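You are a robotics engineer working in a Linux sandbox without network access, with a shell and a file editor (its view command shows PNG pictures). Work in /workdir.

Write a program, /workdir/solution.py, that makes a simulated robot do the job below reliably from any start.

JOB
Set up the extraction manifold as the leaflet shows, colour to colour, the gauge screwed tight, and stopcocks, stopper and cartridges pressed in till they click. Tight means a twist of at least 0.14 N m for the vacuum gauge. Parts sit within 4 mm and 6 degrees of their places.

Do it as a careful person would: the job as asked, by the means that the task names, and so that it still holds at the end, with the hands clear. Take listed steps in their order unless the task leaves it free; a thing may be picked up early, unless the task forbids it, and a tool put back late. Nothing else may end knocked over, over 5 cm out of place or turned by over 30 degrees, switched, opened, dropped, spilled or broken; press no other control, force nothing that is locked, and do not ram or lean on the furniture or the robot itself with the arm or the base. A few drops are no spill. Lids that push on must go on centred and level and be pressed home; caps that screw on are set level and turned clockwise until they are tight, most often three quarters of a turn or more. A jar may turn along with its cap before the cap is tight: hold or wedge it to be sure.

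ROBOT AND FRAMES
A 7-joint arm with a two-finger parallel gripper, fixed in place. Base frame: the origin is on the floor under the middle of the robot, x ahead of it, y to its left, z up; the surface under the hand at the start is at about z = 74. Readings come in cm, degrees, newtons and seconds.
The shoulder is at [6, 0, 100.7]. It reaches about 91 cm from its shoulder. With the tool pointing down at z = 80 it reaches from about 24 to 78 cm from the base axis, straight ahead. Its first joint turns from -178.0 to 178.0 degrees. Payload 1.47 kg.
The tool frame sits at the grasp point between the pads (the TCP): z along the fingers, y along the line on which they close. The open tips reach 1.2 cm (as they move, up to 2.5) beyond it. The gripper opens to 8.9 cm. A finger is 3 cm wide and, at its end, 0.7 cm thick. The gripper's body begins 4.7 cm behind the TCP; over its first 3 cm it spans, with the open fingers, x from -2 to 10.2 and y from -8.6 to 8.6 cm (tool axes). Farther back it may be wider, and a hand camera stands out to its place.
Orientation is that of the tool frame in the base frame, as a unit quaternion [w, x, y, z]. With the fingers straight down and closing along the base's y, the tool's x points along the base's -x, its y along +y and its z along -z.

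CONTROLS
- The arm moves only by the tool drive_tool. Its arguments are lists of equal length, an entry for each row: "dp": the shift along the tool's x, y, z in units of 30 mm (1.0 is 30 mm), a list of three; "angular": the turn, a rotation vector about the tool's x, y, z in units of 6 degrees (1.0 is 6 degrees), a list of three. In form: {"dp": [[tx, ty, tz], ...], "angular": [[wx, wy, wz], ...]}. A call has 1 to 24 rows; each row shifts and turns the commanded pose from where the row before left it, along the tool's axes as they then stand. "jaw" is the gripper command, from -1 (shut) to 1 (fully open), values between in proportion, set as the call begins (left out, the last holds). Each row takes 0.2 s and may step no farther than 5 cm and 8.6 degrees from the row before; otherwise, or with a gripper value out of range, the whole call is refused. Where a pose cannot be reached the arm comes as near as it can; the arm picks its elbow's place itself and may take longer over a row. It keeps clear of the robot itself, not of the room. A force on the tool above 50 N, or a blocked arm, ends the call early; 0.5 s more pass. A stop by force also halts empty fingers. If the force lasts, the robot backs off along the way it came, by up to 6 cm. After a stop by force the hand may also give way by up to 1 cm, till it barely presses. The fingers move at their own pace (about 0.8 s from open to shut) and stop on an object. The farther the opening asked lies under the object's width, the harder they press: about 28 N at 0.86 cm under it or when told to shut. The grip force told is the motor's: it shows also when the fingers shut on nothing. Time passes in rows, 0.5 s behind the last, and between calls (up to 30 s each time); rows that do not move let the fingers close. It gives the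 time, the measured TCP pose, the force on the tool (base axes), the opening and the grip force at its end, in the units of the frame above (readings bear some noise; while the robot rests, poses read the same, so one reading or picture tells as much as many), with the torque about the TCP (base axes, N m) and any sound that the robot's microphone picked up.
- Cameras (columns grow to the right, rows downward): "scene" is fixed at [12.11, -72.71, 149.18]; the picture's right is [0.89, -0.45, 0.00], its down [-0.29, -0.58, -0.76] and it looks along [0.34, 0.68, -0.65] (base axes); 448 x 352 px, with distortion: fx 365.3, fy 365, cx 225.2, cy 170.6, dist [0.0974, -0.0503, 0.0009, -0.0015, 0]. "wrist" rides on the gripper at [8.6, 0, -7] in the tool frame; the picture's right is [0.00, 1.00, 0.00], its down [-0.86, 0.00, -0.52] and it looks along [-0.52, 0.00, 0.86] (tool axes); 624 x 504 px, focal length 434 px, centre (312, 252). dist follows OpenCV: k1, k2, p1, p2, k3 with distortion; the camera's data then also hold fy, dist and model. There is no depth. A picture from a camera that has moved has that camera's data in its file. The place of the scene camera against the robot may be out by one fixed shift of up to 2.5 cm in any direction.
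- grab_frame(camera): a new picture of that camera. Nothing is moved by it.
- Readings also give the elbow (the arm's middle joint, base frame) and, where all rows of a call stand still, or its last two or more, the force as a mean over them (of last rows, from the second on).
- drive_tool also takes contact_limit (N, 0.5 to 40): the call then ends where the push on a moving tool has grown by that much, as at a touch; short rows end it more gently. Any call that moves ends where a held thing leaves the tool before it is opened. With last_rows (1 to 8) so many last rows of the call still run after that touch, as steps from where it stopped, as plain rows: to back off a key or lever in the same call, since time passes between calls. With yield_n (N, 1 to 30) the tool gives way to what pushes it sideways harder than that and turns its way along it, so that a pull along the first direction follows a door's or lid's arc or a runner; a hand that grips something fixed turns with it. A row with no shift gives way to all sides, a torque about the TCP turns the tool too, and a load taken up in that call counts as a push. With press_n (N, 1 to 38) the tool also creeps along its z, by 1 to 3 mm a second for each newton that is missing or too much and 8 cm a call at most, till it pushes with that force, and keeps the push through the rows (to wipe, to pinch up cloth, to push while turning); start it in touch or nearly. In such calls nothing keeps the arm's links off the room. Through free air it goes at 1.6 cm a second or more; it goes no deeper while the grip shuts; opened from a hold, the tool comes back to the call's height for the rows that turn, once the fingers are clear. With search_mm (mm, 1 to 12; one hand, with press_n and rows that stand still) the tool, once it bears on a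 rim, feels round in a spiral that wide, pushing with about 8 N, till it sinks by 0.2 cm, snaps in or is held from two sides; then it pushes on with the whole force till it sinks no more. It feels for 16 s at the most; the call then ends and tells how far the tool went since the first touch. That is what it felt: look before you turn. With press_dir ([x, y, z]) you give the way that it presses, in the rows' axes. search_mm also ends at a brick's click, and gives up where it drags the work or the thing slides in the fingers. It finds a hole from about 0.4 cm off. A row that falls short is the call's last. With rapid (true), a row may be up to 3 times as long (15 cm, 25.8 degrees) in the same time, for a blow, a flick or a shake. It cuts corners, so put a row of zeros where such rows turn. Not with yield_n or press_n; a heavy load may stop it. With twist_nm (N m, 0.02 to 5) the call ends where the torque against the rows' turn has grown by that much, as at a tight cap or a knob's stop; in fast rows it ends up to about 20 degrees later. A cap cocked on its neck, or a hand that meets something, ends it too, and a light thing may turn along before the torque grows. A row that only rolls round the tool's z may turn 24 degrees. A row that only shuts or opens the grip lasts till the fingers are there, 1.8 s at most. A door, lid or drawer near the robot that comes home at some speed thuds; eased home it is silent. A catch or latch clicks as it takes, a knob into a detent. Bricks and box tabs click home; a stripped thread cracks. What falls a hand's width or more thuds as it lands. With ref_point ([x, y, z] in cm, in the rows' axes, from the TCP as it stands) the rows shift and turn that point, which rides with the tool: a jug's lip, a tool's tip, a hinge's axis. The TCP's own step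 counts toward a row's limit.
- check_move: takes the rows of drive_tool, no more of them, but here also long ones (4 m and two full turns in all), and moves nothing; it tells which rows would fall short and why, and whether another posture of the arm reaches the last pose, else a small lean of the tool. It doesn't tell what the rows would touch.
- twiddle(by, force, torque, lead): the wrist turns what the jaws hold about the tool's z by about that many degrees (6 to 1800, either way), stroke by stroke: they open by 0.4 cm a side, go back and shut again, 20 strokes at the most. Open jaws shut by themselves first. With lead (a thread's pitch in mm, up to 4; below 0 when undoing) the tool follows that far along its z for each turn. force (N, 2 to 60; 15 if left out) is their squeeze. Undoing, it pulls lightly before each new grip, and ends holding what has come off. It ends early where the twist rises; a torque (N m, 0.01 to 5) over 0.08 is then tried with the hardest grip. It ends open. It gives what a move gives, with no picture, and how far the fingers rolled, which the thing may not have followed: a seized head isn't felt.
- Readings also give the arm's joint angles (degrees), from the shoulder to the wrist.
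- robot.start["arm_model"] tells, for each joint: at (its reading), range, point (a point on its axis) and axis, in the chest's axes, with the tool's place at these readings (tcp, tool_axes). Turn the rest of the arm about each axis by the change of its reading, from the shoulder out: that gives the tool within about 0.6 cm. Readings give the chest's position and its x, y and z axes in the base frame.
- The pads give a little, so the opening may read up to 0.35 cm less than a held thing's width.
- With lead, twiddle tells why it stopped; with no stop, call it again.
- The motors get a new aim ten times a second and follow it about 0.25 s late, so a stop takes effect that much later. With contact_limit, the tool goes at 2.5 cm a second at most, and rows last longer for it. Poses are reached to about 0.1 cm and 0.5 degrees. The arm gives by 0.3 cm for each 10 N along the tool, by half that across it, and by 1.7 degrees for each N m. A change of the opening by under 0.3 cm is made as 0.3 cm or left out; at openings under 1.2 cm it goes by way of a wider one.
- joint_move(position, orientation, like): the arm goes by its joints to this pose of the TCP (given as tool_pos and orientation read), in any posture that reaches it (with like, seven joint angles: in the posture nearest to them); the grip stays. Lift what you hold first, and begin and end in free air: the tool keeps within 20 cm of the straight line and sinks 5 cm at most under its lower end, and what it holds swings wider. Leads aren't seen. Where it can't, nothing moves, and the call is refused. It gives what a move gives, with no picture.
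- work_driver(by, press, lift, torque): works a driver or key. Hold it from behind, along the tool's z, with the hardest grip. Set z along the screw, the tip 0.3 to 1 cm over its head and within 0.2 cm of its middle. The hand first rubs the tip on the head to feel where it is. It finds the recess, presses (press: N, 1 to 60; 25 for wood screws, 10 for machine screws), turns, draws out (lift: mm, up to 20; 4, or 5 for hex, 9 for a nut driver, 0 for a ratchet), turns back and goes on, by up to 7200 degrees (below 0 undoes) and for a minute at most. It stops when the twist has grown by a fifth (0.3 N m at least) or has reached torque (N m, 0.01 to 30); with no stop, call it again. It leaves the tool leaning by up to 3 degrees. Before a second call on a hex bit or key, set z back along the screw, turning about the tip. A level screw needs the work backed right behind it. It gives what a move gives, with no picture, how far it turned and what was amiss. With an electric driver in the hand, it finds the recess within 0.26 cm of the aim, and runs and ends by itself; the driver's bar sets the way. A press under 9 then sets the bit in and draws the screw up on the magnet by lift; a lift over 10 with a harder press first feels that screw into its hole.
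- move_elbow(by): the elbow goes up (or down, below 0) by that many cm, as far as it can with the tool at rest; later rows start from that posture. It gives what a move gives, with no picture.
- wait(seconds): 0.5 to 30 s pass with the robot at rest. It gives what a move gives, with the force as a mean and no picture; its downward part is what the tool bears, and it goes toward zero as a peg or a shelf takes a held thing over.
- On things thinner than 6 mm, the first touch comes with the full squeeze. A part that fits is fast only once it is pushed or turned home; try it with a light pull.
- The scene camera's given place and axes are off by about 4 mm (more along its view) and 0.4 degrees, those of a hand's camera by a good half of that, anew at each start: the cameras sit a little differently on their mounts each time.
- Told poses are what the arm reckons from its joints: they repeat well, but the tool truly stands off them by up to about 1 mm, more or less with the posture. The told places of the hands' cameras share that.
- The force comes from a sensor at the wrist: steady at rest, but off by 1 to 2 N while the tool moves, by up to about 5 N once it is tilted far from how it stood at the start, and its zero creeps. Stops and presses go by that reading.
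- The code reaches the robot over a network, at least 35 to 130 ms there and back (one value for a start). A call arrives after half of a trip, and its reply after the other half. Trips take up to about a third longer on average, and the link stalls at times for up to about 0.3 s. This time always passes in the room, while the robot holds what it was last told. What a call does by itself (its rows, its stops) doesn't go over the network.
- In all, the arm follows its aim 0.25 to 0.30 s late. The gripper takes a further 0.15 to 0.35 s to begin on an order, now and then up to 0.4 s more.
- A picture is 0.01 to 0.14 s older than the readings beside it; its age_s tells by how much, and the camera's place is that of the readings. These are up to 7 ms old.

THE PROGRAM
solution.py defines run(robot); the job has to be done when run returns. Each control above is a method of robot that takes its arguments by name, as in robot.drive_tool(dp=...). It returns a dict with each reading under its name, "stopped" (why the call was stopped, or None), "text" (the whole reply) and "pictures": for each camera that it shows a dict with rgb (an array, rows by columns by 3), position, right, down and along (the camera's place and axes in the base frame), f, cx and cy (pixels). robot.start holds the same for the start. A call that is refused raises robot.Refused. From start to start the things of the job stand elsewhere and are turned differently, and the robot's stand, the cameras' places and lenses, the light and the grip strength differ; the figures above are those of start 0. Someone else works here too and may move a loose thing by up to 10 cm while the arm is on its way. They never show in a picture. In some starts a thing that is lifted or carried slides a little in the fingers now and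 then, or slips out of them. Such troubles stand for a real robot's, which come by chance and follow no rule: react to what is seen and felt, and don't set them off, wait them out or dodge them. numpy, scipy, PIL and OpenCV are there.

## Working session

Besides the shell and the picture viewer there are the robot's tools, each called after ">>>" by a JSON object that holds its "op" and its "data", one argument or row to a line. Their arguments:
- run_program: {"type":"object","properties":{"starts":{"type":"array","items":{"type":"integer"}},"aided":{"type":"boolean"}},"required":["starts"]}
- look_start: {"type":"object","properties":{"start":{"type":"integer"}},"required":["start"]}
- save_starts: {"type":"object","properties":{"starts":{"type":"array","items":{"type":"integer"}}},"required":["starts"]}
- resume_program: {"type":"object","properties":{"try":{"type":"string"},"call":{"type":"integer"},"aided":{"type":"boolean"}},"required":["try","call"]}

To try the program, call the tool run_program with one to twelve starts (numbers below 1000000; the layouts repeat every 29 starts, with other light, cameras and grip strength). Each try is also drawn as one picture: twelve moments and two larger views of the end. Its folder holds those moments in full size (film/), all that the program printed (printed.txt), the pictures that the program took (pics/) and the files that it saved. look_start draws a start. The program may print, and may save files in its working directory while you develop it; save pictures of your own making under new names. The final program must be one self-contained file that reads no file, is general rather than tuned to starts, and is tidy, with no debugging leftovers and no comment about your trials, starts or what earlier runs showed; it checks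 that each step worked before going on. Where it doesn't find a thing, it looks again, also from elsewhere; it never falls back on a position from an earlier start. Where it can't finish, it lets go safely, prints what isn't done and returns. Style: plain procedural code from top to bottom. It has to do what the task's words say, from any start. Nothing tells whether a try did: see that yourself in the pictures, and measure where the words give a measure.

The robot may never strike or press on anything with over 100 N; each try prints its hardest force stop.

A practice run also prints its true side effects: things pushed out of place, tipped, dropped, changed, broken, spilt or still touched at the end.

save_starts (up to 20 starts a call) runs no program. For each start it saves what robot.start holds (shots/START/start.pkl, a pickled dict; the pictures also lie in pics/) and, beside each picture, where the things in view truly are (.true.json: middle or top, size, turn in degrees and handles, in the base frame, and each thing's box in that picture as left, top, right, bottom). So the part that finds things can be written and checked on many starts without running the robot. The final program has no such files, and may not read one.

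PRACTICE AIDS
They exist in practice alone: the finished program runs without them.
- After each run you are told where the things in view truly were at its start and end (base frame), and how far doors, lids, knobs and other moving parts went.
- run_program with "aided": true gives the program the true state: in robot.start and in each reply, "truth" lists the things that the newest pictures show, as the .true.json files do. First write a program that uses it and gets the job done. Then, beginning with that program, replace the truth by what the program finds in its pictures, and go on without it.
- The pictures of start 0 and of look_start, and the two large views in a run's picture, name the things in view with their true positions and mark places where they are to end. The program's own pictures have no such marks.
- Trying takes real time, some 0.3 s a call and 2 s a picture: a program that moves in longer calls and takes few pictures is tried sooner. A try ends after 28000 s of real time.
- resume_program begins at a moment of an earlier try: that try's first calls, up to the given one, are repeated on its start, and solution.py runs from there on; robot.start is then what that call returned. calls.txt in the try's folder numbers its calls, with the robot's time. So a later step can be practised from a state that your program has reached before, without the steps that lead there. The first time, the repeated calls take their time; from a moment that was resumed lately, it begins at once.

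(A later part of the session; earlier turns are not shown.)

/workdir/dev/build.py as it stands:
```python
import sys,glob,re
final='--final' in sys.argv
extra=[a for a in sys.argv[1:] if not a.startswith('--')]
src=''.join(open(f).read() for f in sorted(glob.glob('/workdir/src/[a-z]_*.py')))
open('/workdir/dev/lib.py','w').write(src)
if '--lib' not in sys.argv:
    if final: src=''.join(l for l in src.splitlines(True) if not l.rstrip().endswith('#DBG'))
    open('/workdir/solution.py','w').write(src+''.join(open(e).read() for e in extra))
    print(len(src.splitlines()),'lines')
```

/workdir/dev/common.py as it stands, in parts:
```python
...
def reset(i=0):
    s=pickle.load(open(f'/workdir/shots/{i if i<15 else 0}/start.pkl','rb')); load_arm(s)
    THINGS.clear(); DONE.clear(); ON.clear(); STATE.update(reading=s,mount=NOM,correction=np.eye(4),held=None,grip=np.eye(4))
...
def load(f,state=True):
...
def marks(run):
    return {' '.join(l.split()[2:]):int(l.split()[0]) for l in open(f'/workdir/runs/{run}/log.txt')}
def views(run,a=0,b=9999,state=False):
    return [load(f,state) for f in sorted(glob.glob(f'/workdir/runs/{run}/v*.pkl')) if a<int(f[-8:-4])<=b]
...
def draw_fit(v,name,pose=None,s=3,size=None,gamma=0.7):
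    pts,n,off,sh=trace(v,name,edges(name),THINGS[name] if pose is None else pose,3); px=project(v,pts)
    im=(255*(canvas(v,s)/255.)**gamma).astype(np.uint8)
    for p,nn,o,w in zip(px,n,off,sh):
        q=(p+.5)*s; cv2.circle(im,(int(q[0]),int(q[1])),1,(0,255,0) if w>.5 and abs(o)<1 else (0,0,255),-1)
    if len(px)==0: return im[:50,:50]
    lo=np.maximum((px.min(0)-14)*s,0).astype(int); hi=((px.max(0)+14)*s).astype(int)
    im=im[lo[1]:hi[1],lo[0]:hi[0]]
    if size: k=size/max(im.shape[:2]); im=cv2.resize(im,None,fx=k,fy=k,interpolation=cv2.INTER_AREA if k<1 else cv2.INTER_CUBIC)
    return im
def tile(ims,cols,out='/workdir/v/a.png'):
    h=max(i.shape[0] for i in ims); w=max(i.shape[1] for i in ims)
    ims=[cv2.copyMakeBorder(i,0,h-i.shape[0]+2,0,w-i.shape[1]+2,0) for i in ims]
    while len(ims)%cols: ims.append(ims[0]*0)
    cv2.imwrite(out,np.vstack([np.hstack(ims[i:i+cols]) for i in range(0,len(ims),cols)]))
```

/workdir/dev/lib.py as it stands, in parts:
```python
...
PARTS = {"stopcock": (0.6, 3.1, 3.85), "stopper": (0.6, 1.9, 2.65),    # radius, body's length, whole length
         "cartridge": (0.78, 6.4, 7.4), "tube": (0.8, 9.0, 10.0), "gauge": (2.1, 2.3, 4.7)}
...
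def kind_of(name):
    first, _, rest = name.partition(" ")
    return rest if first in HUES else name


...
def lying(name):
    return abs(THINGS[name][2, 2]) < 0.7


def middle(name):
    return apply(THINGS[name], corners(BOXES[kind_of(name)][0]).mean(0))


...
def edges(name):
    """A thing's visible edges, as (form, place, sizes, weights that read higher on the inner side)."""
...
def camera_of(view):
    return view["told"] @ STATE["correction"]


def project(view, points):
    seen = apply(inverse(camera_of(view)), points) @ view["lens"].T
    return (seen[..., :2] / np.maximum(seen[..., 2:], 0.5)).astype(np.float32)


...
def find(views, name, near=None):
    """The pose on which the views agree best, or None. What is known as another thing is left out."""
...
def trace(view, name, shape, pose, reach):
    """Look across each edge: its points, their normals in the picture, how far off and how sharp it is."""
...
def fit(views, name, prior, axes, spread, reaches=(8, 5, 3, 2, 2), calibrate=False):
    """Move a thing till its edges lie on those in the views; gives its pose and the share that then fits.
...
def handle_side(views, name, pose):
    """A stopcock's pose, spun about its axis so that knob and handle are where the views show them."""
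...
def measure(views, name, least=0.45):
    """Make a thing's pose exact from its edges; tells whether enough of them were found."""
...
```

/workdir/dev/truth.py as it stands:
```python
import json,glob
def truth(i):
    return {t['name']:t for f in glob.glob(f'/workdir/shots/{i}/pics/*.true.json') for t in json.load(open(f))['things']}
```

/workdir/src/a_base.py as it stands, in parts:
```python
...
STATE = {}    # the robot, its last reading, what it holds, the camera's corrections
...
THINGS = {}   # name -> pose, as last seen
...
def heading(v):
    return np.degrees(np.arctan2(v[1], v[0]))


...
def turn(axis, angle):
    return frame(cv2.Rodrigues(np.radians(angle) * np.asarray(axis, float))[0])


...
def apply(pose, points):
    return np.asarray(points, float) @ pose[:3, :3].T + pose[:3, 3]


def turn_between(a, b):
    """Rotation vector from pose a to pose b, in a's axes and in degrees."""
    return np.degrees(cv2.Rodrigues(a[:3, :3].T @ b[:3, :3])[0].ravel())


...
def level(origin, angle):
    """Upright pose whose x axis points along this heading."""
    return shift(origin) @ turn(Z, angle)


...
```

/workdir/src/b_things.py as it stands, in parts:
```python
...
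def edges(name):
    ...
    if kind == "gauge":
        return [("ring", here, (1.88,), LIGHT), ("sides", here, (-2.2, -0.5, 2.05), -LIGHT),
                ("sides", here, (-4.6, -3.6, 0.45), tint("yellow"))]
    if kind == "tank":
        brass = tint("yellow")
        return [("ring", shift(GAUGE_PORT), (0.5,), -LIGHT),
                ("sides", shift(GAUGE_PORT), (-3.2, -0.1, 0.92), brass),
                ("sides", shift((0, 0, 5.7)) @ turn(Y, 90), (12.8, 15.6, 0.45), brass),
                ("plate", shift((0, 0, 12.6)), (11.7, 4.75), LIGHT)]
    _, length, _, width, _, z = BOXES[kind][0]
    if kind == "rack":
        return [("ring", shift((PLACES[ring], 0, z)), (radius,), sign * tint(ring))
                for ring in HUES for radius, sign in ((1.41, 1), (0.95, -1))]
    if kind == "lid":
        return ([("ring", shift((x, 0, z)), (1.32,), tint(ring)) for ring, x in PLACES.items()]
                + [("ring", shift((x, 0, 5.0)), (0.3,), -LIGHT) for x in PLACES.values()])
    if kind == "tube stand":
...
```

```bash
cd /workdir; cat dev/t_find.py dev/t_cand.py dev/old.py; ls runs/013_start0 | head -50; cat runs/013_start0/log.txt; ls /tmp/things*.pkl; ls v | head -50
```

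```text
from common import *
from truth import truth
NAMES=['lid','rack','tank','leaflet','cartridge stand','tube stand','stopcock stand']+[f'{c} {k}' for k in('cartridge','stopcock') for c in HUES]+['gauge','gauge stand','stopper']
for i in map(int,sys.argv[1:]):
    reset(i); vs=survey_views(f'013_start{i}')
    T=truth(i); t0=time.time(); out=[]
    for n in NAMES:
        if n=='leaflet': p=find_leaflet(vs) if 'tank' in THINGS else None; c=[]
        else: p=find(vs,n); c=STATE['found']
        if p is None: out.append(f'{n}:MISSING'+('!' if n.replace('cartridge','extraction cartridge') in T and 0 else '')); continue
        THINGS[n]=p
        good=max([s for s,q in c if apart(q,p)<2.5],default=0); bad=max([s for s,q in c if apart(q,p)>=2.5],default=0)
        tn={'lid':'manifold lid','rack':'collection rack'}.get(n,n.replace('cartridge','extraction cartridge'))
        e=np.linalg.norm(middle(n)[:2]-T[tn]['centre'][:2]) if tn in T else -1
        if n=='leaflet': r=inverse(THINGS['tank'])@p; out.append(f'leaf {r[:2,3].round(0)} {heading(r[:3,0]):.0f}')
        elif good<.9 or bad>.74 or e>.9: out.append(f'{n}:{good:.2f}/{bad:.2f} '+(f'e{e:.1f}' if e>.9 else ''))
    print(i,f'{time.time()-t0:.0f}s','; '.join(out))
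    pickle.dump(dict(THINGS),open(f'/tmp/things{i}.pkl','wb'))
    ims=[]
    for v in vs:
        im=canvas(v); im[cv2.morphologyEx(v['hidden'],cv2.MORPH_GRADIENT,np.ones((2,2)))>0]=(255,0,255); draw_boxes(im,v,THINGS); ims.append(cv2.resize(im,None,fx=.6,fy=.6,interpolation=cv2.INTER_AREA))
    tile(ims,4,f'/workdir/v/f{i}.png')
from common import *
# t_cand.py RUN names(comma) starts... : crops of the best candidates
ims=[]
for n in sys.argv[2].split(','):
  for i in map(int,sys.argv[3:]):
    reset(i); vs=survey_views(f'{sys.argv[1]}_start{i}')
    th=pickle.load(open(f'/tmp/things{i}.pkl','rb'))
    for k in th:
        if k==n: break
        THINGS[k]=th[k]
    find(vs,n); kept=[]
    for s,p in sorted(STATE['found'],key=lambda o:-o[0]):
        if all(apart(p,q)>2.5 for _,q in kept): kept.append((s,p))
    for k in range(2):
        if k>=len(kept): ims.append(np.zeros((120,120,3),np.uint8)); continue
        s,p=kept[k]; THINGS[n]=p
        def bad(v):
            u=project(v,middle(n)); return np.linalg.norm(u-(312,220))+1000*np.isnan(read(v,'light',middle(n)[None,None])[0,0])
        v=min(vs,key=bad); u=project(v,middle(n)); w=int(40+6*np.ptp(corners(BOXES[kind_of(n)][0]),axis=0).max())
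        im=cv2.getRectSubPix(canvas(v),(w,w),tuple(map(float,u))); im=cv2.resize((255*(im/255.)**.7).astype(np.uint8),(120,120),interpolation=cv2.INTER_CUBIC)
        cv2.putText(im,f'{i} {s:.2f}',(2,12),0,.45,(0,255,255),1); ims.append(im)
tile(ims,12)
import sys,pickle,cv2,numpy as np
sc=float(sys.argv[1]); cols=int(sys.argv[2]); ims=[]
for f in sys.argv[3:]:
    r,n=f.split(':'); d=pickle.load(open(f'/workdir/runs/{r}_start0/{n}.pkl','rb'))
    im=d['pictures']['wrist']['rgb'][:,:,::-1]; im=cv2.resize(im,None,fx=sc,fy=sc,interpolation=cv2.INTER_AREA if sc<1 else cv2.INTER_CUBIC); cv2.putText(im,f,(4,16),0,0.5,(0,255,255),1); ims.append(im)
while len(ims)%cols: ims.append(ims[0]*0)
cv2.imwrite('/workdir/v/a.png',np.vstack([np.hstack(ims[i:i+cols]) for i in range(0,len(ims),cols)]))
calls.txt
film
film.png
log.txt
pics
printed.txt
solution.py
v0003.pkl
v0006.pkl
v0009.pkl
v0012.pkl
v0015.pkl
v0018.pkl
v0021.pkl
v0024.pkl
v0027.pkl
v0030.pkl
v0033.pkl
v0036.pkl
v0039.pkl
v0042.pkl
v0045.pkl
v0048.pkl
v0051.pkl
v0054.pkl
v0057.pkl
v0060.pkl
v0063.pkl
v0066.pkl
v0069.pkl
v0072.pkl
v0075.pkl
v0078.pkl
v0081.pkl
v0084.pkl
v0088.pkl
v0092.pkl
v0095.pkl
33 t36 survey done
54 t68 cal done
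75 t95 gauge
78 t100 stopper
81 t105 yellow stopcock
84 t108 blue stopcock
88 t114 purple cartridge
92 t118 green cartridge
/tmp/things0.pkl
/tmp/things1.pkl
/tmp/things10.pkl
/tmp/things11.pkl
/tmp/things12.pkl
/tmp/things2.pkl
/tmp/things3.pkl
/tmp/things4.pkl
/tmp/things5.pkl
/tmp/things6.pkl
/tmp/things7.pkl
/tmp/things8.pkl
/tmp/things9.pkl
a.png
b.png
c.png
f0.png
f1.png
f10.png
f11.png
f12.png
f2.png
f3.png
f4.png
f5.png
f6.png
f7.png
f8.png
f9.png
```

View /workdir/start0/pics/000_scene.png

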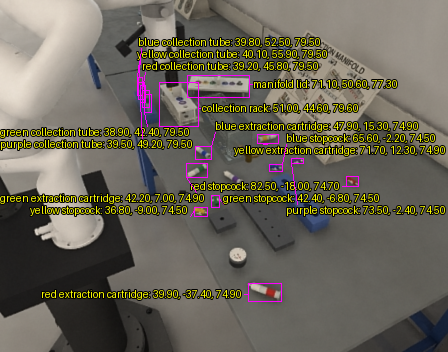

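```bash
cd /workdir/dev; cat > t_cal.py <<'E'
from common import *
for i in map(int,sys.argv[1:]):
    run=f'013_start{i}'; reset(i); m=marks(run)
    vs=views(run,m['survey done'],m['cal done'])
    THINGS.update(pickle.load(open(f'/tmp/things{i}.pkl','rb')))
    n='stopcock stand'; prior=THINGS[n]
    res=[]
    for sel in (range(7),(0,1,3),(0,2,4),(0,1,2,3,4),(2,4,5,6),(0,2,4,5)):
        STATE['correction']=np.eye(4); t=time.time()
        sub=[vs[k] for k in sel]
        pose,share=fit(sub,n,prior,np.eye(3),np.array([1,1,.1,.3,.3,3.]),reaches=(16,12,8,5,3,2,2),calibrate=True)
        c=STATE['correction']
        print(i,list(sel),f'{share:.2f}',pose[:3,3].round(2),f'{heading(pose[:3,0]):.2f}','cam',c[:3,3].round(3),turn_between(np.eye(4),c).round(2),f'{time.time()-t:.1f}s')
        if len(sel)==7: keep=pose,c.copy()
    THINGS[n],STATE['correction']=keep
    pickle.dump(keep,open(f'/tmp/cal{i}.pkl','wb'))
    if i==int(sys.argv[1]): tile([draw_fit(v,n,size=380) for v in vs],4)
E
python t_cal.py 0 1 3 10; python -c "
import numpy as np; print(np.load('/workdir/dev/d0.npy'))"
```

```text
0 [0, 1, 2, 3, 4, 5, 6] 0.93 [ 51.01 -18.49  73.92] -90.13 cam [ 0.049 -0.029  0.373] [0.01 0.06 0.02] 0.1s
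0 [0, 1, 3] 0.94 [ 51.01 -18.48  73.96] -90.16 cam [ 0.058 -0.04   0.329] [-0.03  0.03  0.02] 0.0s
0 [0, 2, 4] 0.92 [ 51.02 -18.5   74.  ] -90.11 cam [ 0.047 -0.065  0.277] [-0.06  0.06  0.02] 0.0s
0 [0, 1, 2, 3, 4] 0.93 [ 51.02 -18.49  73.95] -90.13 cam [ 0.028 -0.048  0.341] [-0.03  0.11  0.03] 0.0s
0 [2, 4, 5, 6] 0.95 [ 51.02 -18.49  73.91] -90.19 cam [ 0.035 -0.047  0.377] [-0.04  0.09  0.1 ] 0.0s
0 [0, 2, 4, 5] 0.92 [ 51.01 -18.49  73.91] -90.13 cam [ 0.019 -0.053  0.376] [-0.06  0.14  0.04] 0.0s
1 [0, 1, 2, 3, 4, 5, 6] 0.97 [ 41.07 -33.44  73.96] -90.17 cam [ 0.064 -0.288  0.125] [ 0.01 -0.23  0.19] 0.1s
1 [0, 1, 3] 0.97 [ 41.06 -33.46  73.93] -90.00 cam [ 0.016 -0.268  0.157] [ 0.09 -0.08  0.05] 0.0s
1 [0, 2, 4] 0.98 [ 41.06 -33.44  73.97] -89.93 cam [-0.011 -0.353  0.096] [-0.13 -0.07  0.01] 0.0s
1 [0, 1, 2, 3, 4] 0.96 [ 41.06 -33.44  73.95] -90.02 cam [ 0.03  -0.327  0.138] [-0.08 -0.14  0.06] 0.0s
1 [2, 4, 5, 6] 0.96 [ 41.07 -33.44  73.97] -90.08 cam [ 0.071 -0.264  0.118] [ 0.07 -0.24  0.12] 0.0s
1 [0, 2, 4, 5] 0.98 [ 41.06 -33.44  73.95] -90.04 cam [ 0.036 -0.29   0.133] [ 0.02 -0.16  0.09] 0.0s
3 [0, 1, 2, 3, 4, 5, 6] 0.93 [ 46.02 -28.52  73.89] -89.83 cam [-0.031 -0.018 -0.239] [ 0.14 -0.15 -0.13] 0.1s
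3 [0, 1, 3] 0.96 [ 46.03 -28.53  73.95] -89.91 cam [-0.114 -0.014 -0.284] [ 0.13  0.04 -0.01] 0.0s
3 [0, 2, 4] 0.90 [ 46.02 -28.51  73.89] -89.94 cam [-0.017 -0.038 -0.252] [ 0.09 -0.18 -0.  ] 0.0s
3 [0, 1, 2, 3, 4] 0.91 [ 46.02 -28.52  73.91] -89.91 cam [-0.024 -0.006 -0.256] [ 0.17 -0.17 -0.05] 0.0s
3 [2, 4, 5, 6] 0.92 [ 46.01 -28.51  73.86] -89.91 cam [-0.051 -0.056 -0.219] [ 0.05 -0.11 -0.04] 0.0s
3 [0, 2, 4, 5] 0.92 [ 46.02 -28.51  73.87] -89.90 cam [-0.045 -0.046 -0.226] [ 0.07 -0.12 -0.05] 0.0s
10 [0, 1, 2, 3, 4, 5, 6] 0.99 [ 45.97 -23.54  73.94] -90.08 cam [ 0.215 -0.119  0.311] [-0.11  0.15 -0.06] 0.1s
10 [0, 1, 3] 1.00 [ 45.97 -23.54  73.92] -90.18 cam [ 0.234 -0.065  0.341] [0.03 0.08 0.02] 0.0s
10 [0, 2, 4] 0.99 [ 45.97 -23.54  73.97] -90.13 cam [ 0.269 -0.142  0.285] [-0.16  0.03 -0.02] 0.0s
10 [0, 1, 2, 3, 4] 0.99 [ 45.97 -23.54  73.94] -90.11 cam [ 0.229 -0.107  0.326] [-0.09  0.12 -0.05] 0.0s
10 [2, 4, 5, 6] 0.99 [ 45.96 -23.54  73.95] -90.06 cam [ 0.234 -0.162  0.298] [-0.22  0.11 -0.04] 0.0s
10 [0, 2, 4, 5] 0.99 [ 45.97 -23.54  73.96] -90.08 cam [ 0.259 -0.142  0.301] [-0.17  0.05 -0.06] 0.0s
[-1.01145203e-01  7.66373019e-02  2.75418306e-01  1.06636560e-04
  4.49904415e-03 -9.42701941e-04]
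```

View /workdir/v/f0.png

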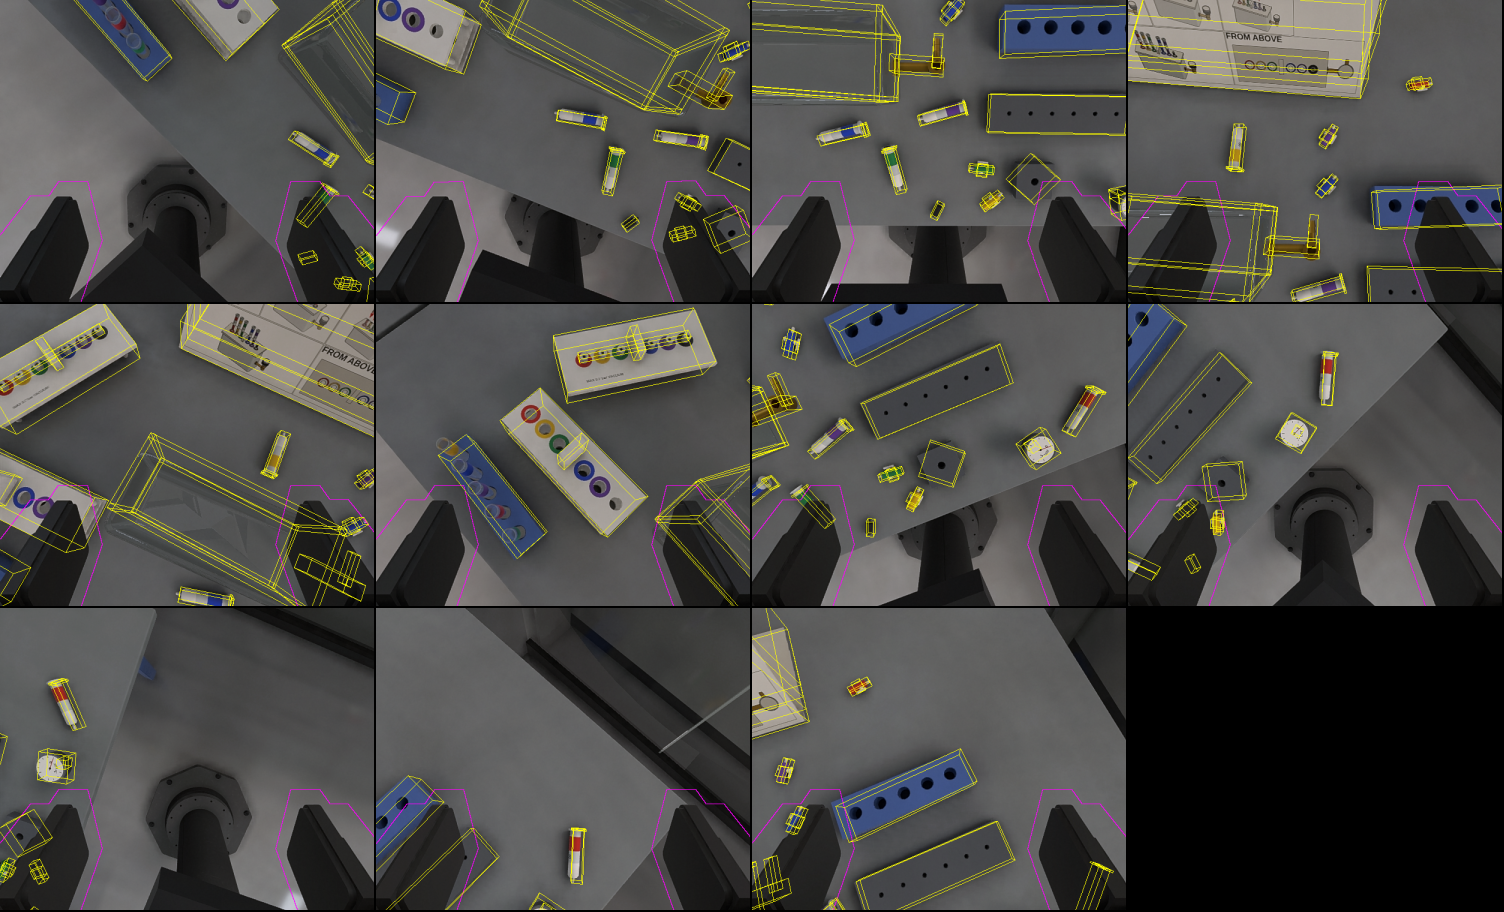

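```bash
cd /workdir/dev; cat > t_meas.py <<'E'
from common import *
from truth import truth
ims=[]
order_=['tank','tank','rack','lid','tank','tube stand','tube stand','gauge','stopper','yellow stopcock','blue stopcock','purple cartridge','green cartridge']
want=sys.argv[1].split(',')
for i in map(int,sys.argv[2:]):
    run=f'013_start{i}'; reset(i); m=marks(run)
    vs=views(run,m['cal done'])
    THINGS.update(pickle.load(open(f'/tmp/things{i}.pkl','rb')))
    THINGS['stopcock stand'],STATE['correction']=pickle.load(open(f'/tmp/cal{i}.pkl','rb'))
    base=dict(THINGS)
    for v,n in zip(vs,order_):
        if kind_of(n) not in want: continue
        THINGS.update(base)
        p=find([v],n,THINGS[n][:3,3]); sc=max([s for s,_ in STATE['found']],default=0)
        if p is not None: THINGS[n]=p
        if kind_of(n)=='stopcock': THINGS[n]=handle_side([v],n,THINGS[n])
        ok=measure([v],n,0)
        P=THINGS[n]
        print(i,f'{sc:.2f}',STATE['log'][-1].split('measure')[1],'->',P[:3,3].round(2),f'{heading(P[:3,2] if lying(n) else P[:3,0]):.1f}')
        ims.append(draw_fit(v,n,size=int(os.environ.get('S',370))))
tile(ims,int(os.environ.get('C',4)))
E
python t_cal.py 0 1 3 4 7 9 10 12 | grep '0, 1, 2, 3, 4, 5, 6'; python t_meas.py tank 0 1 10 4
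```

```text
0 [0, 1, 2, 3, 4, 5, 6] 0.93 [ 51.01 -18.49  73.92] -90.13 cam [ 0.049 -0.029  0.373] [0.01 0.06 0.02] 0.1s
1 [0, 1, 2, 3, 4, 5, 6] 0.97 [ 41.07 -33.44  73.96] -90.17 cam [ 0.064 -0.288  0.125] [ 0.01 -0.23  0.19] 0.1s
3 [0, 1, 2, 3, 4, 5, 6] 0.93 [ 46.02 -28.52  73.89] -89.83 cam [-0.031 -0.018 -0.239] [ 0.14 -0.15 -0.13] 0.1s
4 [0, 1, 2, 3, 4, 5, 6] 0.93 [ 46.7  -22.51  73.95] -87.92 cam [ 0.166  0.106 -0.112] [ 0.13 -0.08  0.09] 0.1s
7 [0, 1, 2, 3, 4, 5, 6] 0.99 [ 47.4  -23.09  73.88] -88.81 cam [ 0.042 -0.113 -0.43 ] [ 0.15  0.2  -0.02] 0.1s
9 [0, 1, 2, 3, 4, 5, 6] 0.95 [ 45.98 -28.49  73.89] -90.04 cam [ 0.01  -0.039 -0.126] [-0.1  -0.11  0.02] 0.1s
10 [0, 1, 2, 3, 4, 5, 6] 0.99 [ 45.97 -23.54  73.94] -90.08 cam [ 0.215 -0.119  0.311] [-0.11  0.15 -0.06] 0.1s
12 [0, 1, 2, 3, 4, 5, 6] 0.97 [56.14 15.96 73.87] -44.95 cam [-0.03  -0.253 -0.223] [-0.15 -0.02 -0.08] 0.1s
0 0.85  tank 0.36 d[-0.27 -0.3  -0.1 ] r[0.  0.  0.4] -> [57.38 17.58 73.9 ] -91.1
0 0.95  tank 0.31 d[-0.5  -0.05  0.01] r[ 0.2 -0.1  1.7] -> [57.38 17.71 74.01] -91.5
0 0.95  tank 0.42 d[ 0.54 -0.08 -0.02] r[ 0.1 -0.  -2. ] -> [56.85 17.58 73.98] -89.8
1 0.82  tank 0.28 d[-0.17  0.05 -0.  ] r[-0.   0.1  0.9] -> [48.63  2.71 74.  ] -95.8
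1 0.79  tank 0.32 d[-0.02 -0.06 -0.  ] r[-0.   0.1 -0.3] -> [48.08  2.72 74.  ] -93.9
1 0.95  tank 0.30 d[-0.36 -0.02 -0.01] r[ 0.1 -0.1  0.8] -> [46.96  2.59 73.99] -90.0
10 0.86  tank 0.26 d[ 0.08  0.21 -0.  ] r[-0.1  0.1 -0.7] -> [52.96 12.65 74.  ] -93.5
10 0.90  tank 0.34 d[-0.24 -0.21  0.02] r[-0.1 -0.1  0.3] -> [52.38 12.72 74.02] -91.3
10 0.95  tank 0.35 d[ 0.65 -0.05 -0.02] r[ 0.1 -0.  -2.4] -> [51.81 12.55 73.98] -89.7
4 0.84  tank 0.26 d[-0.01 -0.05 -0.06] r[ 0.1  0.  -0.2] -> [53.26 12.42 73.94] -94.4
4 0.93  tank 0.51 d[-0.28 -0.4  -0.16] r[0.4 0.2 0.2] -> [52.11 12.5  73.84] -90.6
4 0.95  tank 0.45 d[ 0.05 -0.04 -0.03] r[ 0.1 -0.1 -0.4] -> [51.91 12.56 73.97] -89.8
```

View /workdir/v/a.png

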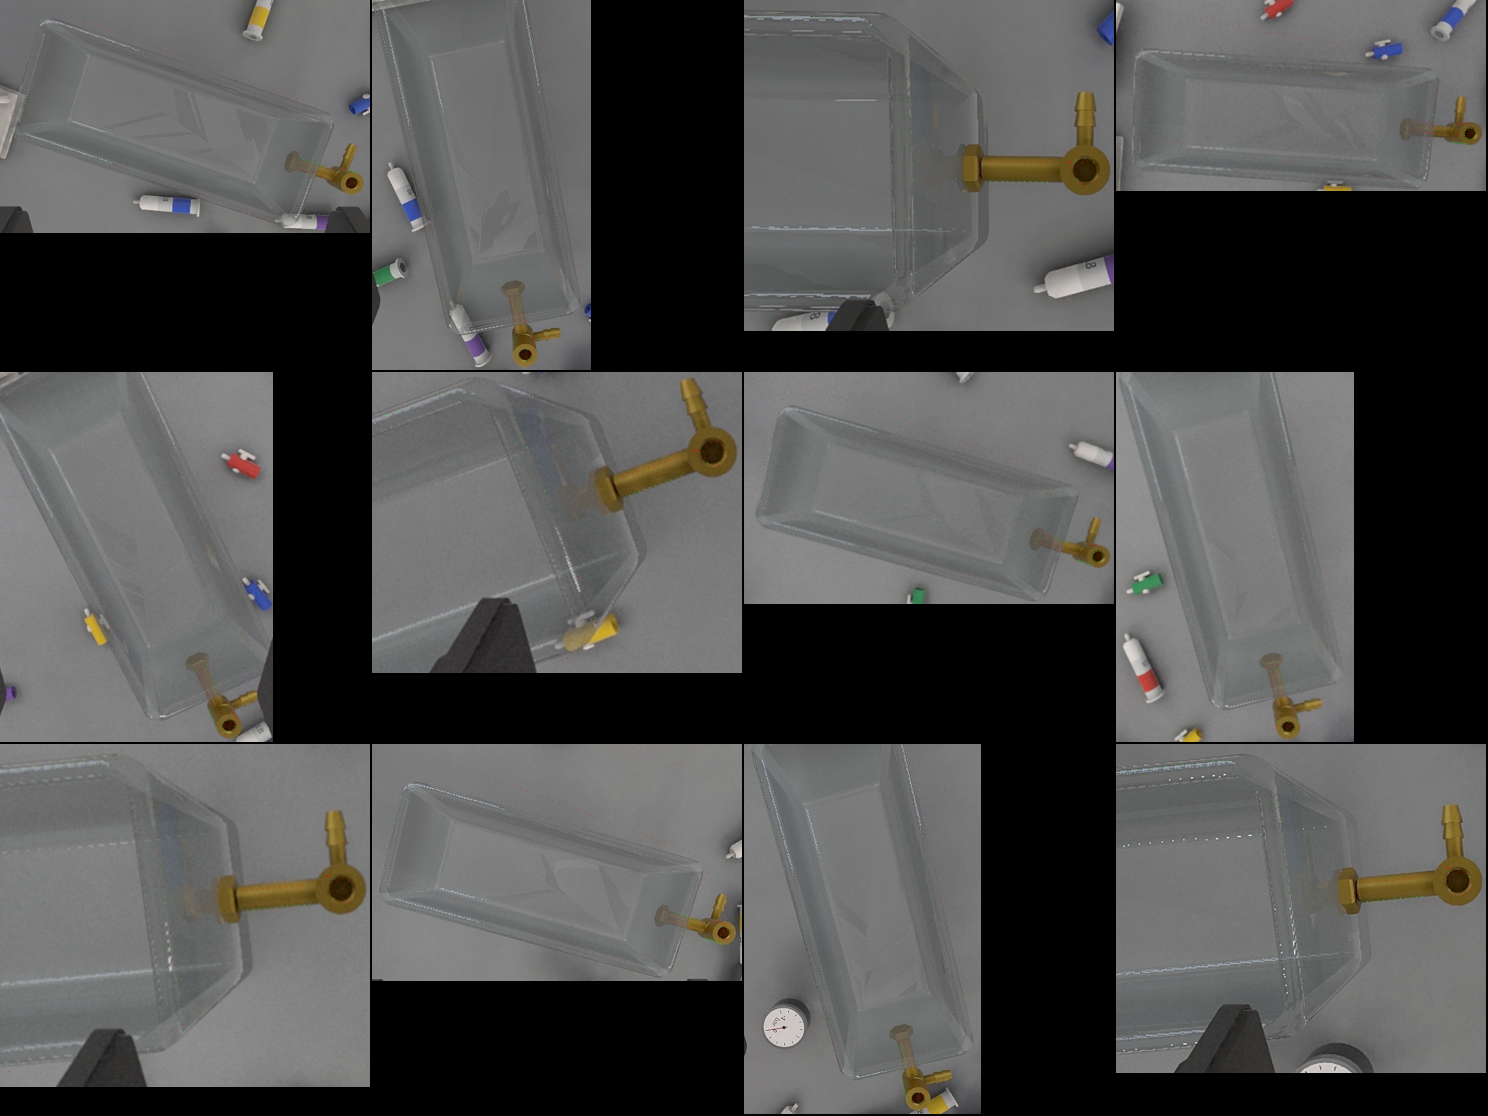

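```bash
cd /workdir/dev; cat > t_rim.py <<'E'
from common import *
import matplotlib; matplotlib.use('Agg')
E
python -c "import matplotlib" 2>&1 | tail -1
cat > t_rim.py <<'E'
from common import *
TR={0:(57,17.5,-90),10:(52,12.5,-90),1:(47,2.55,-90),4:(52,12.5,-90)}
ims=[]
for i in TR:
    run=f'013_start{i}'; reset(i); m=marks(run)
    vs=views(run,m['cal done'])
    _,STATE['correction']=pickle.load(open(f'/tmp/cal{i}.pkl','rb'))
    T=level((*TR[i][:2],74),TR[i][2])
    for v in (vs[0],vs[1]):
        xs=np.arange(-14,14,.04); ys=np.arange(7,-7,-.04)
        g=np.stack([*np.meshgrid(xs,ys),np.full((len(ys),len(xs)),12.6)],-1)
        p=project(v,apply(T,g)); im=cv2.remap(v['rgb'],p[...,0],p[...,1],cv2.INTER_CUBIC)
        med=np.median(im); im=np.clip(128+(im-med)*6,0,255).astype(np.uint8)[:,:,::-1].copy()
        for x in (-11.7,11.7):
            for y in (-4.75,4.75): cv2.drawMarker(im,(int((x+14)/.04),int((7-y)/.04)),(0,0,255),0,24,1)
        ims.append(im)
tile(ims,2)
E
python t_rim.py
```

```text
ModuleNotFoundError: No module named 'matplotlib'
```

View /workdir/v/a.png

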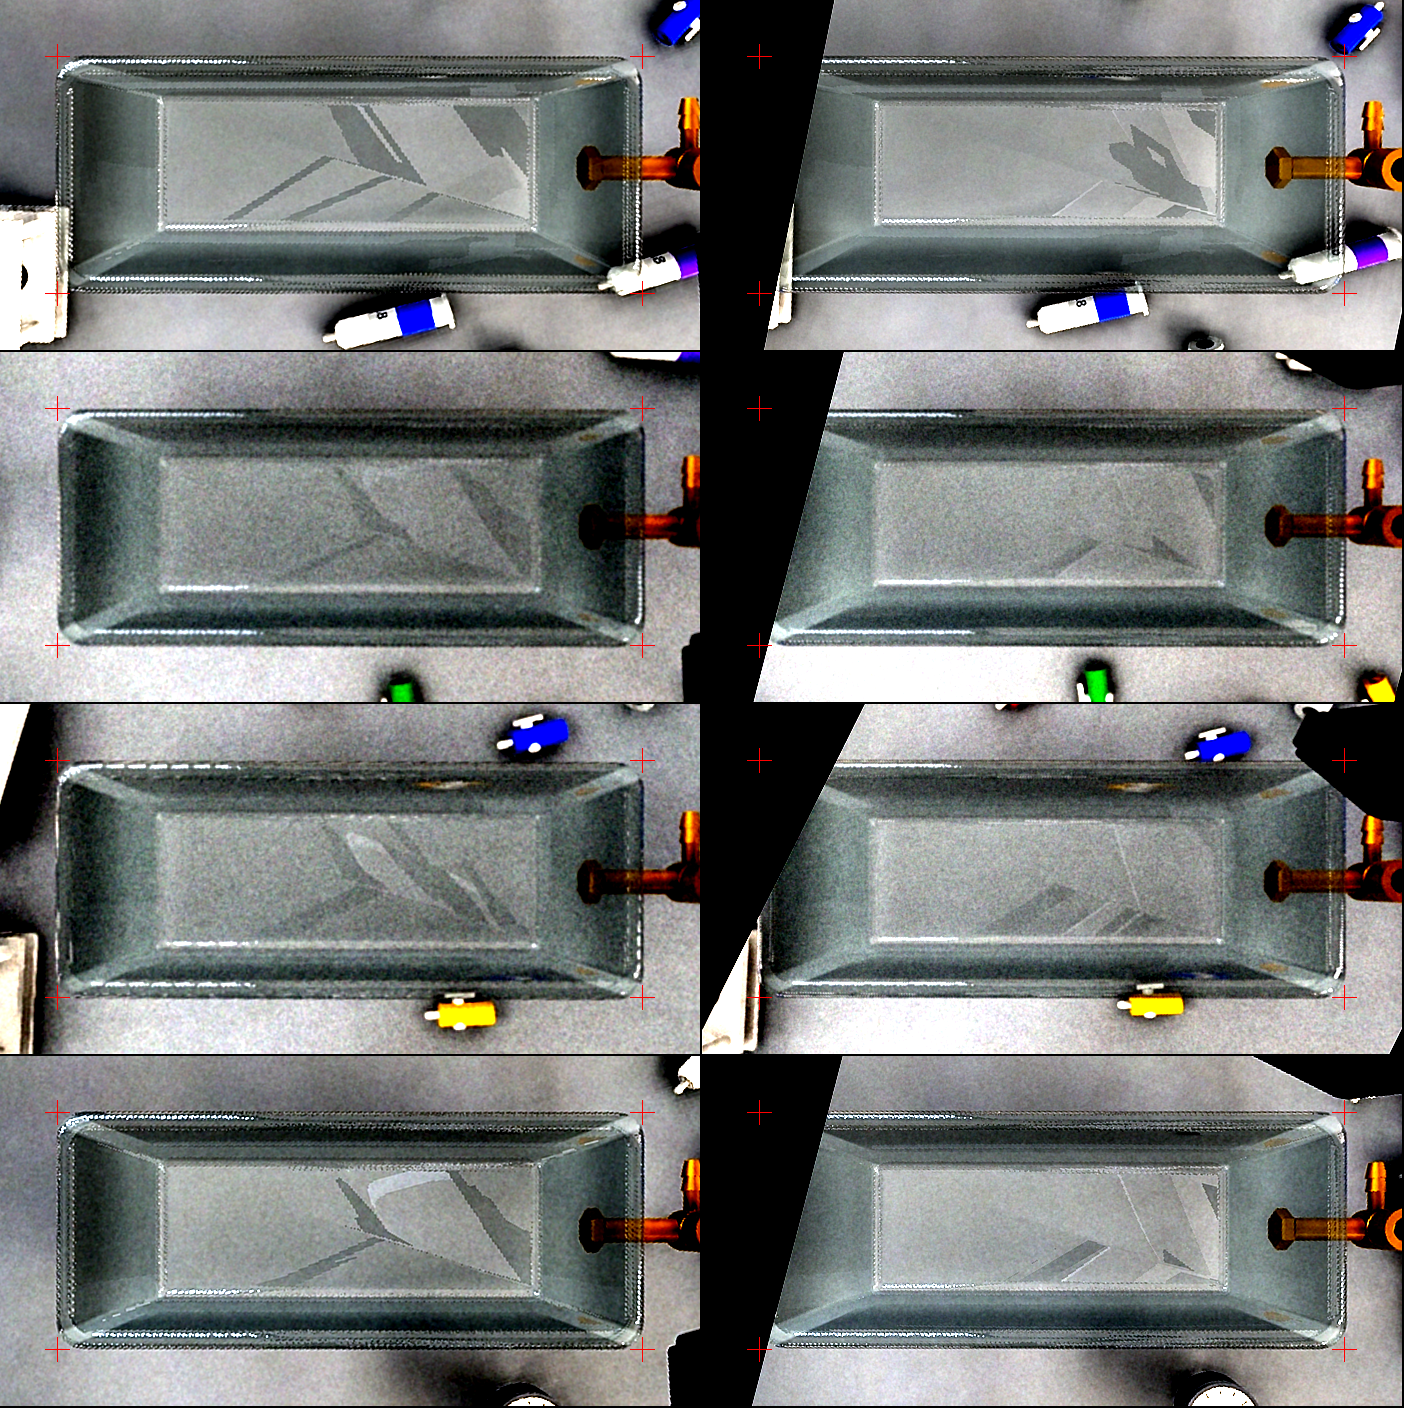

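```bash
cd /workdir/dev; cat > t_rim2.py <<'E'
from common import *
np.set_printoptions(linewidth=200,suppress=True)
TR={0:(57,17.5,-90),10:(52,12.5,-90),1:(47,2.55,-90),4:(52,12.5,-90)}
for i in TR:
    run=f'013_start{i}'; reset(i); m=marks(run)
    vs=views(run,m['cal done'])
    _,STATE['correction']=pickle.load(open(f'/tmp/cal{i}.pkl','rb'))
    T=level((*TR[i][:2],74),TR[i][2])
    v=vs[0]
    for side in (-1,1):
        xs=np.arange(-9,9,.04); ys=side*np.arange(3.9,5.21,.07)
        g=np.stack([*np.meshgrid(xs,ys),np.full((len(ys),len(xs)),12.6)],-1)
        p=project(v,apply(T,g)); im=np.median(cv2.remap(v['rgb'],p[...,0],p[...,1],cv2.INTER_LINEAR),axis=1)
        print(i,side,'L',(im.mean(1)-im[-1].mean()).round().astype(int),'G-R',(im[:,1]-im[:,0]).round(1)[::2])
print(np.abs(ys).round(2))
E
python t_rim2.py
```

```text
0 -1 L [-22 -17 -11  -9  -8 -12 -12 -11 -11 -15 -15 -19  -6   1   0   0   0   0   0] G-R [ 1.8  1.2  1.2  1.4  1.6  1.  -0.2 -1.  -0.8 -0.6]
0 1 L [-12 -13 -13  -9 -10  -6  -6  -7  -5  -3  -4  -6 -10  -2   0   0   0   0   0] G-R [1.  0.9 1.  1.1 1.  0.5 0.1 0.5 0.5 0.3]
10 -1 L [-31 -30 -24 -19 -17 -16 -19 -20 -20 -21 -22 -24 -19  -4   1   1   1   0   0] G-R [ 2.3  2.1  1.5  2.1  1.8  1.6  0.4 -0.7 -0.2 -0.5]
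10 1 L [-17 -17 -15 -14 -13 -13 -13 -11  -8  -9 -10 -12  -7  -2  -2  -1  -1   0   0] G-R [ 0.6  1.1  1.   1.   0.6  0.1  0.  -0.5 -0.2 -0.3]
1 -1 L [-28 -28 -23 -17 -15 -14 -17 -19 -19 -19 -20 -23 -22  -9  -1  -1  -1   0   0] G-R [ 2.1  1.6  0.8  1.8  1.6  1.6  1.   0.1 -1.4  0.1]
1 1 L [-16 -16 -15 -13 -12 -12 -12  -8  -5  -7  -8  -9  -5  -2  -2  -1  -1   0   0] G-R [ 1.   1.1  1.4  1.2  0.6  0.1 -0.1 -0.  -0.2  0.2]
4 -1 L [-25 -18 -12 -11 -10 -15 -14 -10 -12 -17 -18 -25  -3   0   0   0   0   0   0] G-R [ 2.4  2.2  1.7  2.1  1.5  1.  -0.1 -0.3 -0.3 -0.3]
4 1 L [-17 -17 -16 -11 -12  -7  -7  -9  -8  -3  -5  -7  -9  -4   0   0   0   0   0] G-R [ 1.2  1.1  0.7  1.2  1.4  0.7 -0.1  0.1 -0.   0.1]
[3.9  3.97 4.04 4.11 4.18 4.25 4.32 4.39 4.46 4.53 4.6  4.67 4.74 4.81 4.88 4.95 5.02 5.09 5.16]
```

```bash
cd /workdir; sed -i 's/("plate", shift((0, 0, 12.6)), (11.7, 4.75), LIGHT)/("plate", shift((0, 0, 12.6)), (11.7, 4.74), -LIGHT)/' src/b_things.py; cd dev; sed -i 's/cv2.circle(im,(int(q\[0\]),int(q\[1\])),1,/cv2.circle(im,(int(q[0]),int(q[1])),max(1,int(s*np.ptp(px,axis=0).max()\/(size or 400)*1.2)),/' common.py; python t_meas.py rack,lid 0 1 10 4 7 12
```

```text
0 0.95  rack 0.58 d[ 0.03  0.1  -0.12] r[-0.   0.  -0.3] -> [50.94 44.68 73.88] -91.5
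0 0.95  lid 0.77 d[0.02 0.01 0.04] r[ 0.   0.  -0.1] -> [71.13 50.6  74.04] -31.1
1 0.95  rack 0.68 d[ 0.03  0.07 -0.16] r[-0.1 -0.  -0.4] -> [40.58 31.46 73.84] -92.8
1 0.95  lid 0.76 d[-0.   -0.01  0.03] r[-0.1 -0.   0. ] -> [55.82 32.69 74.03] -106.8
10 0.95  rack 0.69 d[ 0.03  0.06 -0.21] r[-0.  -0.  -0.3] -> [49.42 45.8  73.79] -78.0
10 0.95  lid 0.75 d[ 0.04 -0.    0.03] r[-0.   0.   0.2] -> [65.84 48.78 74.03] 75.1
4 0.95  rack 0.53 d[ 0.04  0.09 -0.06] r[ 0.  -0.  -0.3] -> [48.62 59.08 73.94] -101.3
4 0.95  lid 0.75 d[0.03 0.03 0.1 ] r[ 0.  -0.  -0.3] -> [69.57 47.31 74.1 ] -22.5
7 0.95  rack 0.68 d[ 0.01  0.05 -0.24] r[-0.2 -0.  -0.2] -> [40.59 21.83 73.76] -85.8
7 0.95  lid 0.72 d[ 0.04  0.01 -0.06] r[ 0.   0.  -0.2] -> [66.01 49.57 73.94] -75.6
12 0.95  rack 0.60 d[ 0.05  0.01 -0.18] r[-0.1 -0.1 -0.5] -> [ 8.98 62.57 73.82] -46.8
12 0.95  lid 0.77 d[ 0.01  0.   -0.02] r[ 0.  -0.1  0.1] -> [21.49 77.82 73.98] 58.4
```

View /workdir/v/a.png

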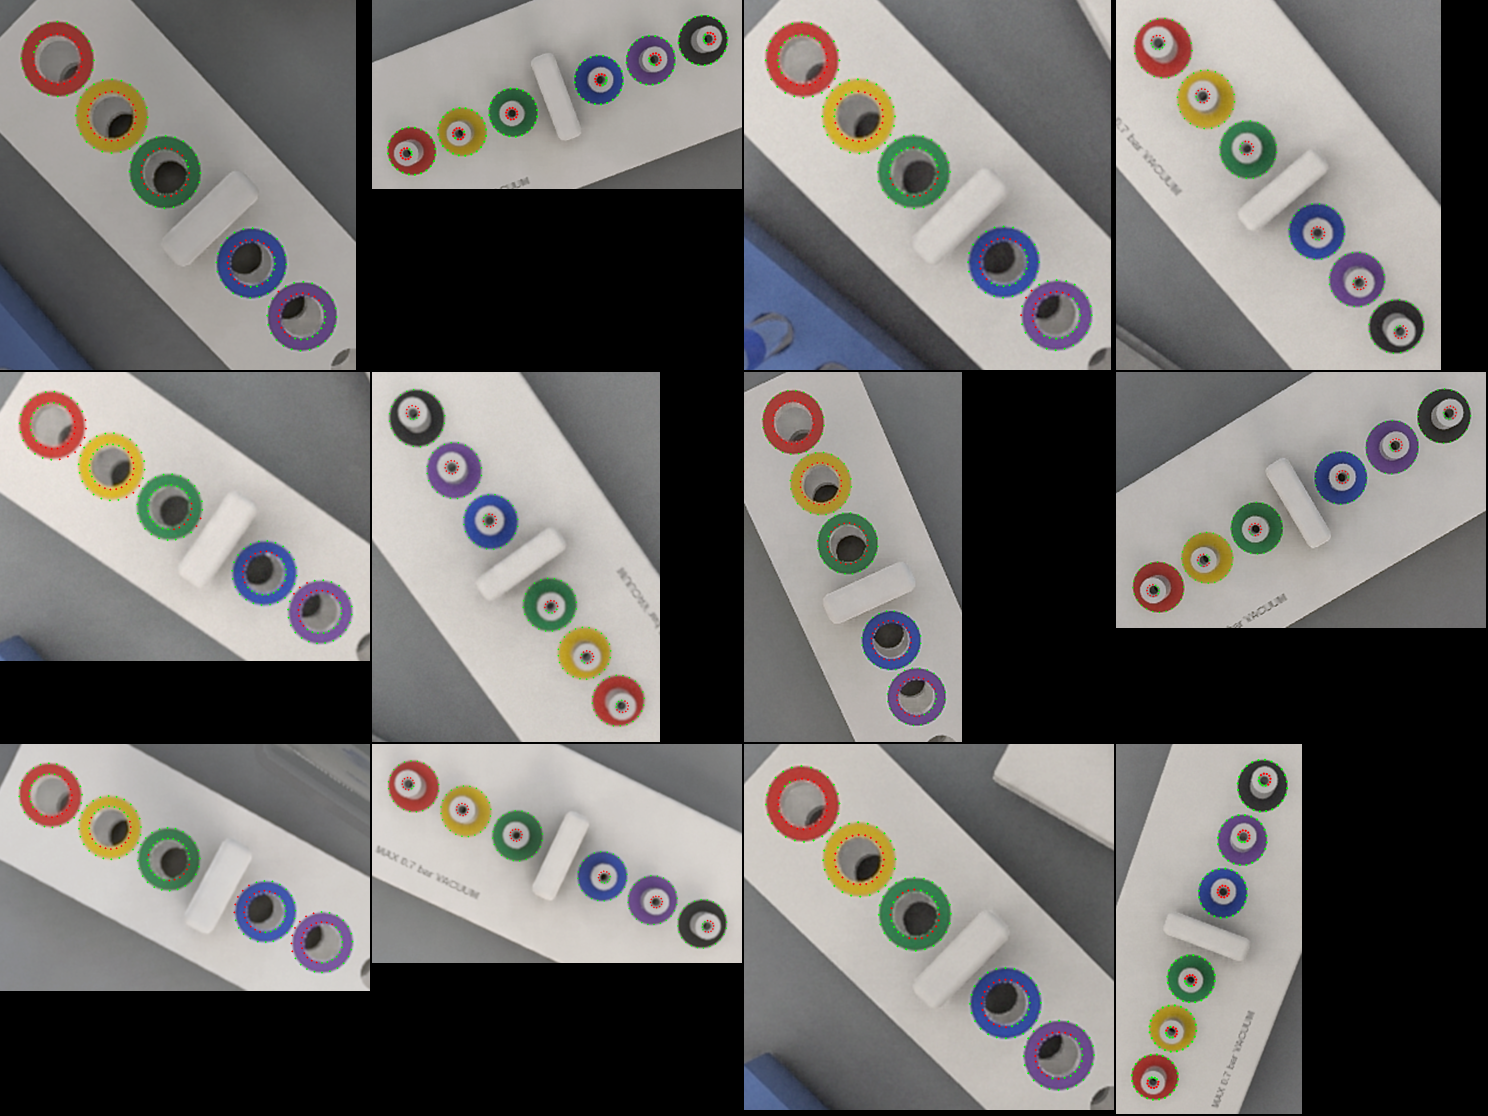

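```bash
cd /workdir/dev; cat > t_size.py <<'E'
from common import *
np.set_printoptions(linewidth=200,suppress=True)
names=sys.argv[1].split(',')
for n in names:
  rows=[];zs=[]
  for i in (0,1,3,4,7,9,10,12):
    run=f'013_start{i}'; reset(i); m=marks(run)
    vs=views(run,0)
    THINGS.update(pickle.load(open(f'/tmp/things{i}.pkl','rb')))
    THINGS['stopcock stand'],STATE['correction']=pickle.load(open(f'/tmp/cal{i}.pkl','rb'))
    def good(v):
        u=project(v,middle(n)); return 40<u[0]<584 and 40<u[1]<400 and np.linalg.norm(camera_of(v)[:3,3]-middle(n))<42 and not v['hidden'][int(u[1]),int(u[0])]
    vs=[v for v in vs if good(v)]
    if not vs: continue
    if kind_of(n)=='stopcock': THINGS[n]=handle_side(vs,n,THINGS[n])
    P=THINGS[n]
    if n=='tank':
        E=lib.edges; lib.edges=lambda n:E(n)[:3]
        P,sh=fit(vs,n,P,np.eye(3),np.array((2,2,.3,.1,.1,8)),(12,8,5,3,2,2)); lib.edges=E
    axes,spread=(turn(Z,heading(P[:3,2]))[:3,:3],(.5,.5,.5,15,5,10)) if kind_of(n) in PARTS and lying(n) else (np.eye(3),(.5,.5,.5,.3,.3,3))
    P2,sh=fit(vs,n,P,axes,np.array(spread,float))
    row=[]
    for e in edges(n):
        o=[];w=[]
        for v in vs:
            pts,nn,off,s=trace(v,n,[e],P2,3)
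            o+=list(off*np.linalg.norm(pts-camera_of(v)[:3,3],axis=1)/434); w+=list(s)
        o=np.array(o);w=np.array(w)
        row.append((np.median(o[w>.5]) if (w>.5).any() else np.nan, w.mean() if len(w) else np.nan))
    rows.append(row); zs.append((i,len(vs),round(sh,2),*P2[:3,3].round(2),round(np.degrees(np.arcsin(P2[2,2])) if lying(n) else heading(P2[:3,0]),1)))
  print(n); 
  for z in zs: print('   ',*z)
  r=np.array(rows); print('  off',np.nanmedian(r[...,0],0).round(3)); print('  sharp',np.nanmedian(r[...,1],0).round(2))
E
python t_size.py "rack,lid,tank,gauge,tube stand" 2>&1 | grep -v Warn
```

```text
rack
    0 4 0.61 50.92 44.68 73.93 -91.5
    1 5 0.54 40.58 31.49 73.97 -92.9
    3 4 0.62 45.04 39.46 73.87 -91.9
    4 1 0.55 48.62 59.09 73.92 -101.3
    7 5 0.66 40.62 21.85 73.75 -85.7
    9 4 0.69 47.05 37.62 73.86 -93.2
    10 3 0.59 49.46 45.79 73.93 -78.0
    12 2 0.74 8.97 62.58 73.66 -46.8
  off [-0.024 -0.078 -0.019 -0.08  -0.029 -0.067 -0.022 -0.078 -0.029 -0.077]
  sharp [1.   1.   1.   1.   0.95 0.98 1.   1.   1.   1.  ]
lid
    0 1 0.77 71.13 50.6 74.05 -31.1
    1 3 0.66 55.81 32.69 74.05 -106.7
    3 2 0.77 60.35 39.72 74.01 -85.9
    4 1 0.77 69.57 47.31 74.12 -22.5
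    7 1 0.72 66.01 49.57 73.93 -75.6
    9 1 0.76 61.7 39.86 74.03 -89.3
    10 1 0.75 65.84 48.78 74.03 75.1
    12 1 0.77 21.49 77.82 73.97 58.4
  off [ 0.001  0.    -0.011  0.002 -0.003  0.008 -0.096 -0.078 -0.085 -0.087 -0.093 -0.1  ]
  sharp [1. 1. 1. 1. 1. 1. 1. 1. 1. 1. 1. 1.]
tank
    0 4 0.35 57.46 17.66 73.85 -91.4
    1 4 0.52 47.01 2.83 74.09 -90.2
    3 4 0.32 52.52 7.62 73.83 -91.4
    4 4 0.28 52.7 12.59 73.91 -92.1
    7 5 0.29 52.42 12.56 73.82 -91.5
    9 4 0.31 52.42 7.62 73.72 -91.4
    10 3 0.32 52.41 12.45 73.64 -91.5
    12 3 0.29 35.17 45.99 73.73 -46.3
  off [ 0.014  0.063  0.09  -0.008]
  sharp [1.   0.66 0.84 0.55]
Traceback (most recent call last):
  File "/workdir/dev/t_size.py", line 26, in <module>
    pts,nn,off,s=trace(v,n,[e],P2,3)
                 ~~~~~^^^^^^^^^^^^^^
  File "/workdir/dev/lib.py", line 600, in trace
    profile += cv2.remap(view["rgb"], grid[..., 0], grid[..., 1], cv2.INTER_LINEAR,
               ~~~~~~~~~^^^^^^^^^^^^^^^^^^^^^^^^^^^^^^^^^^^^^^^^^^^^^^^^^^^^^^^^^^^
cv2.error: OpenCV(4.12.0) /io/opencv/modules/imgproc/src/imgwarp.cpp:1703: error: (-215:Assertion failed) !_map1.empty() in function 'remap'
```

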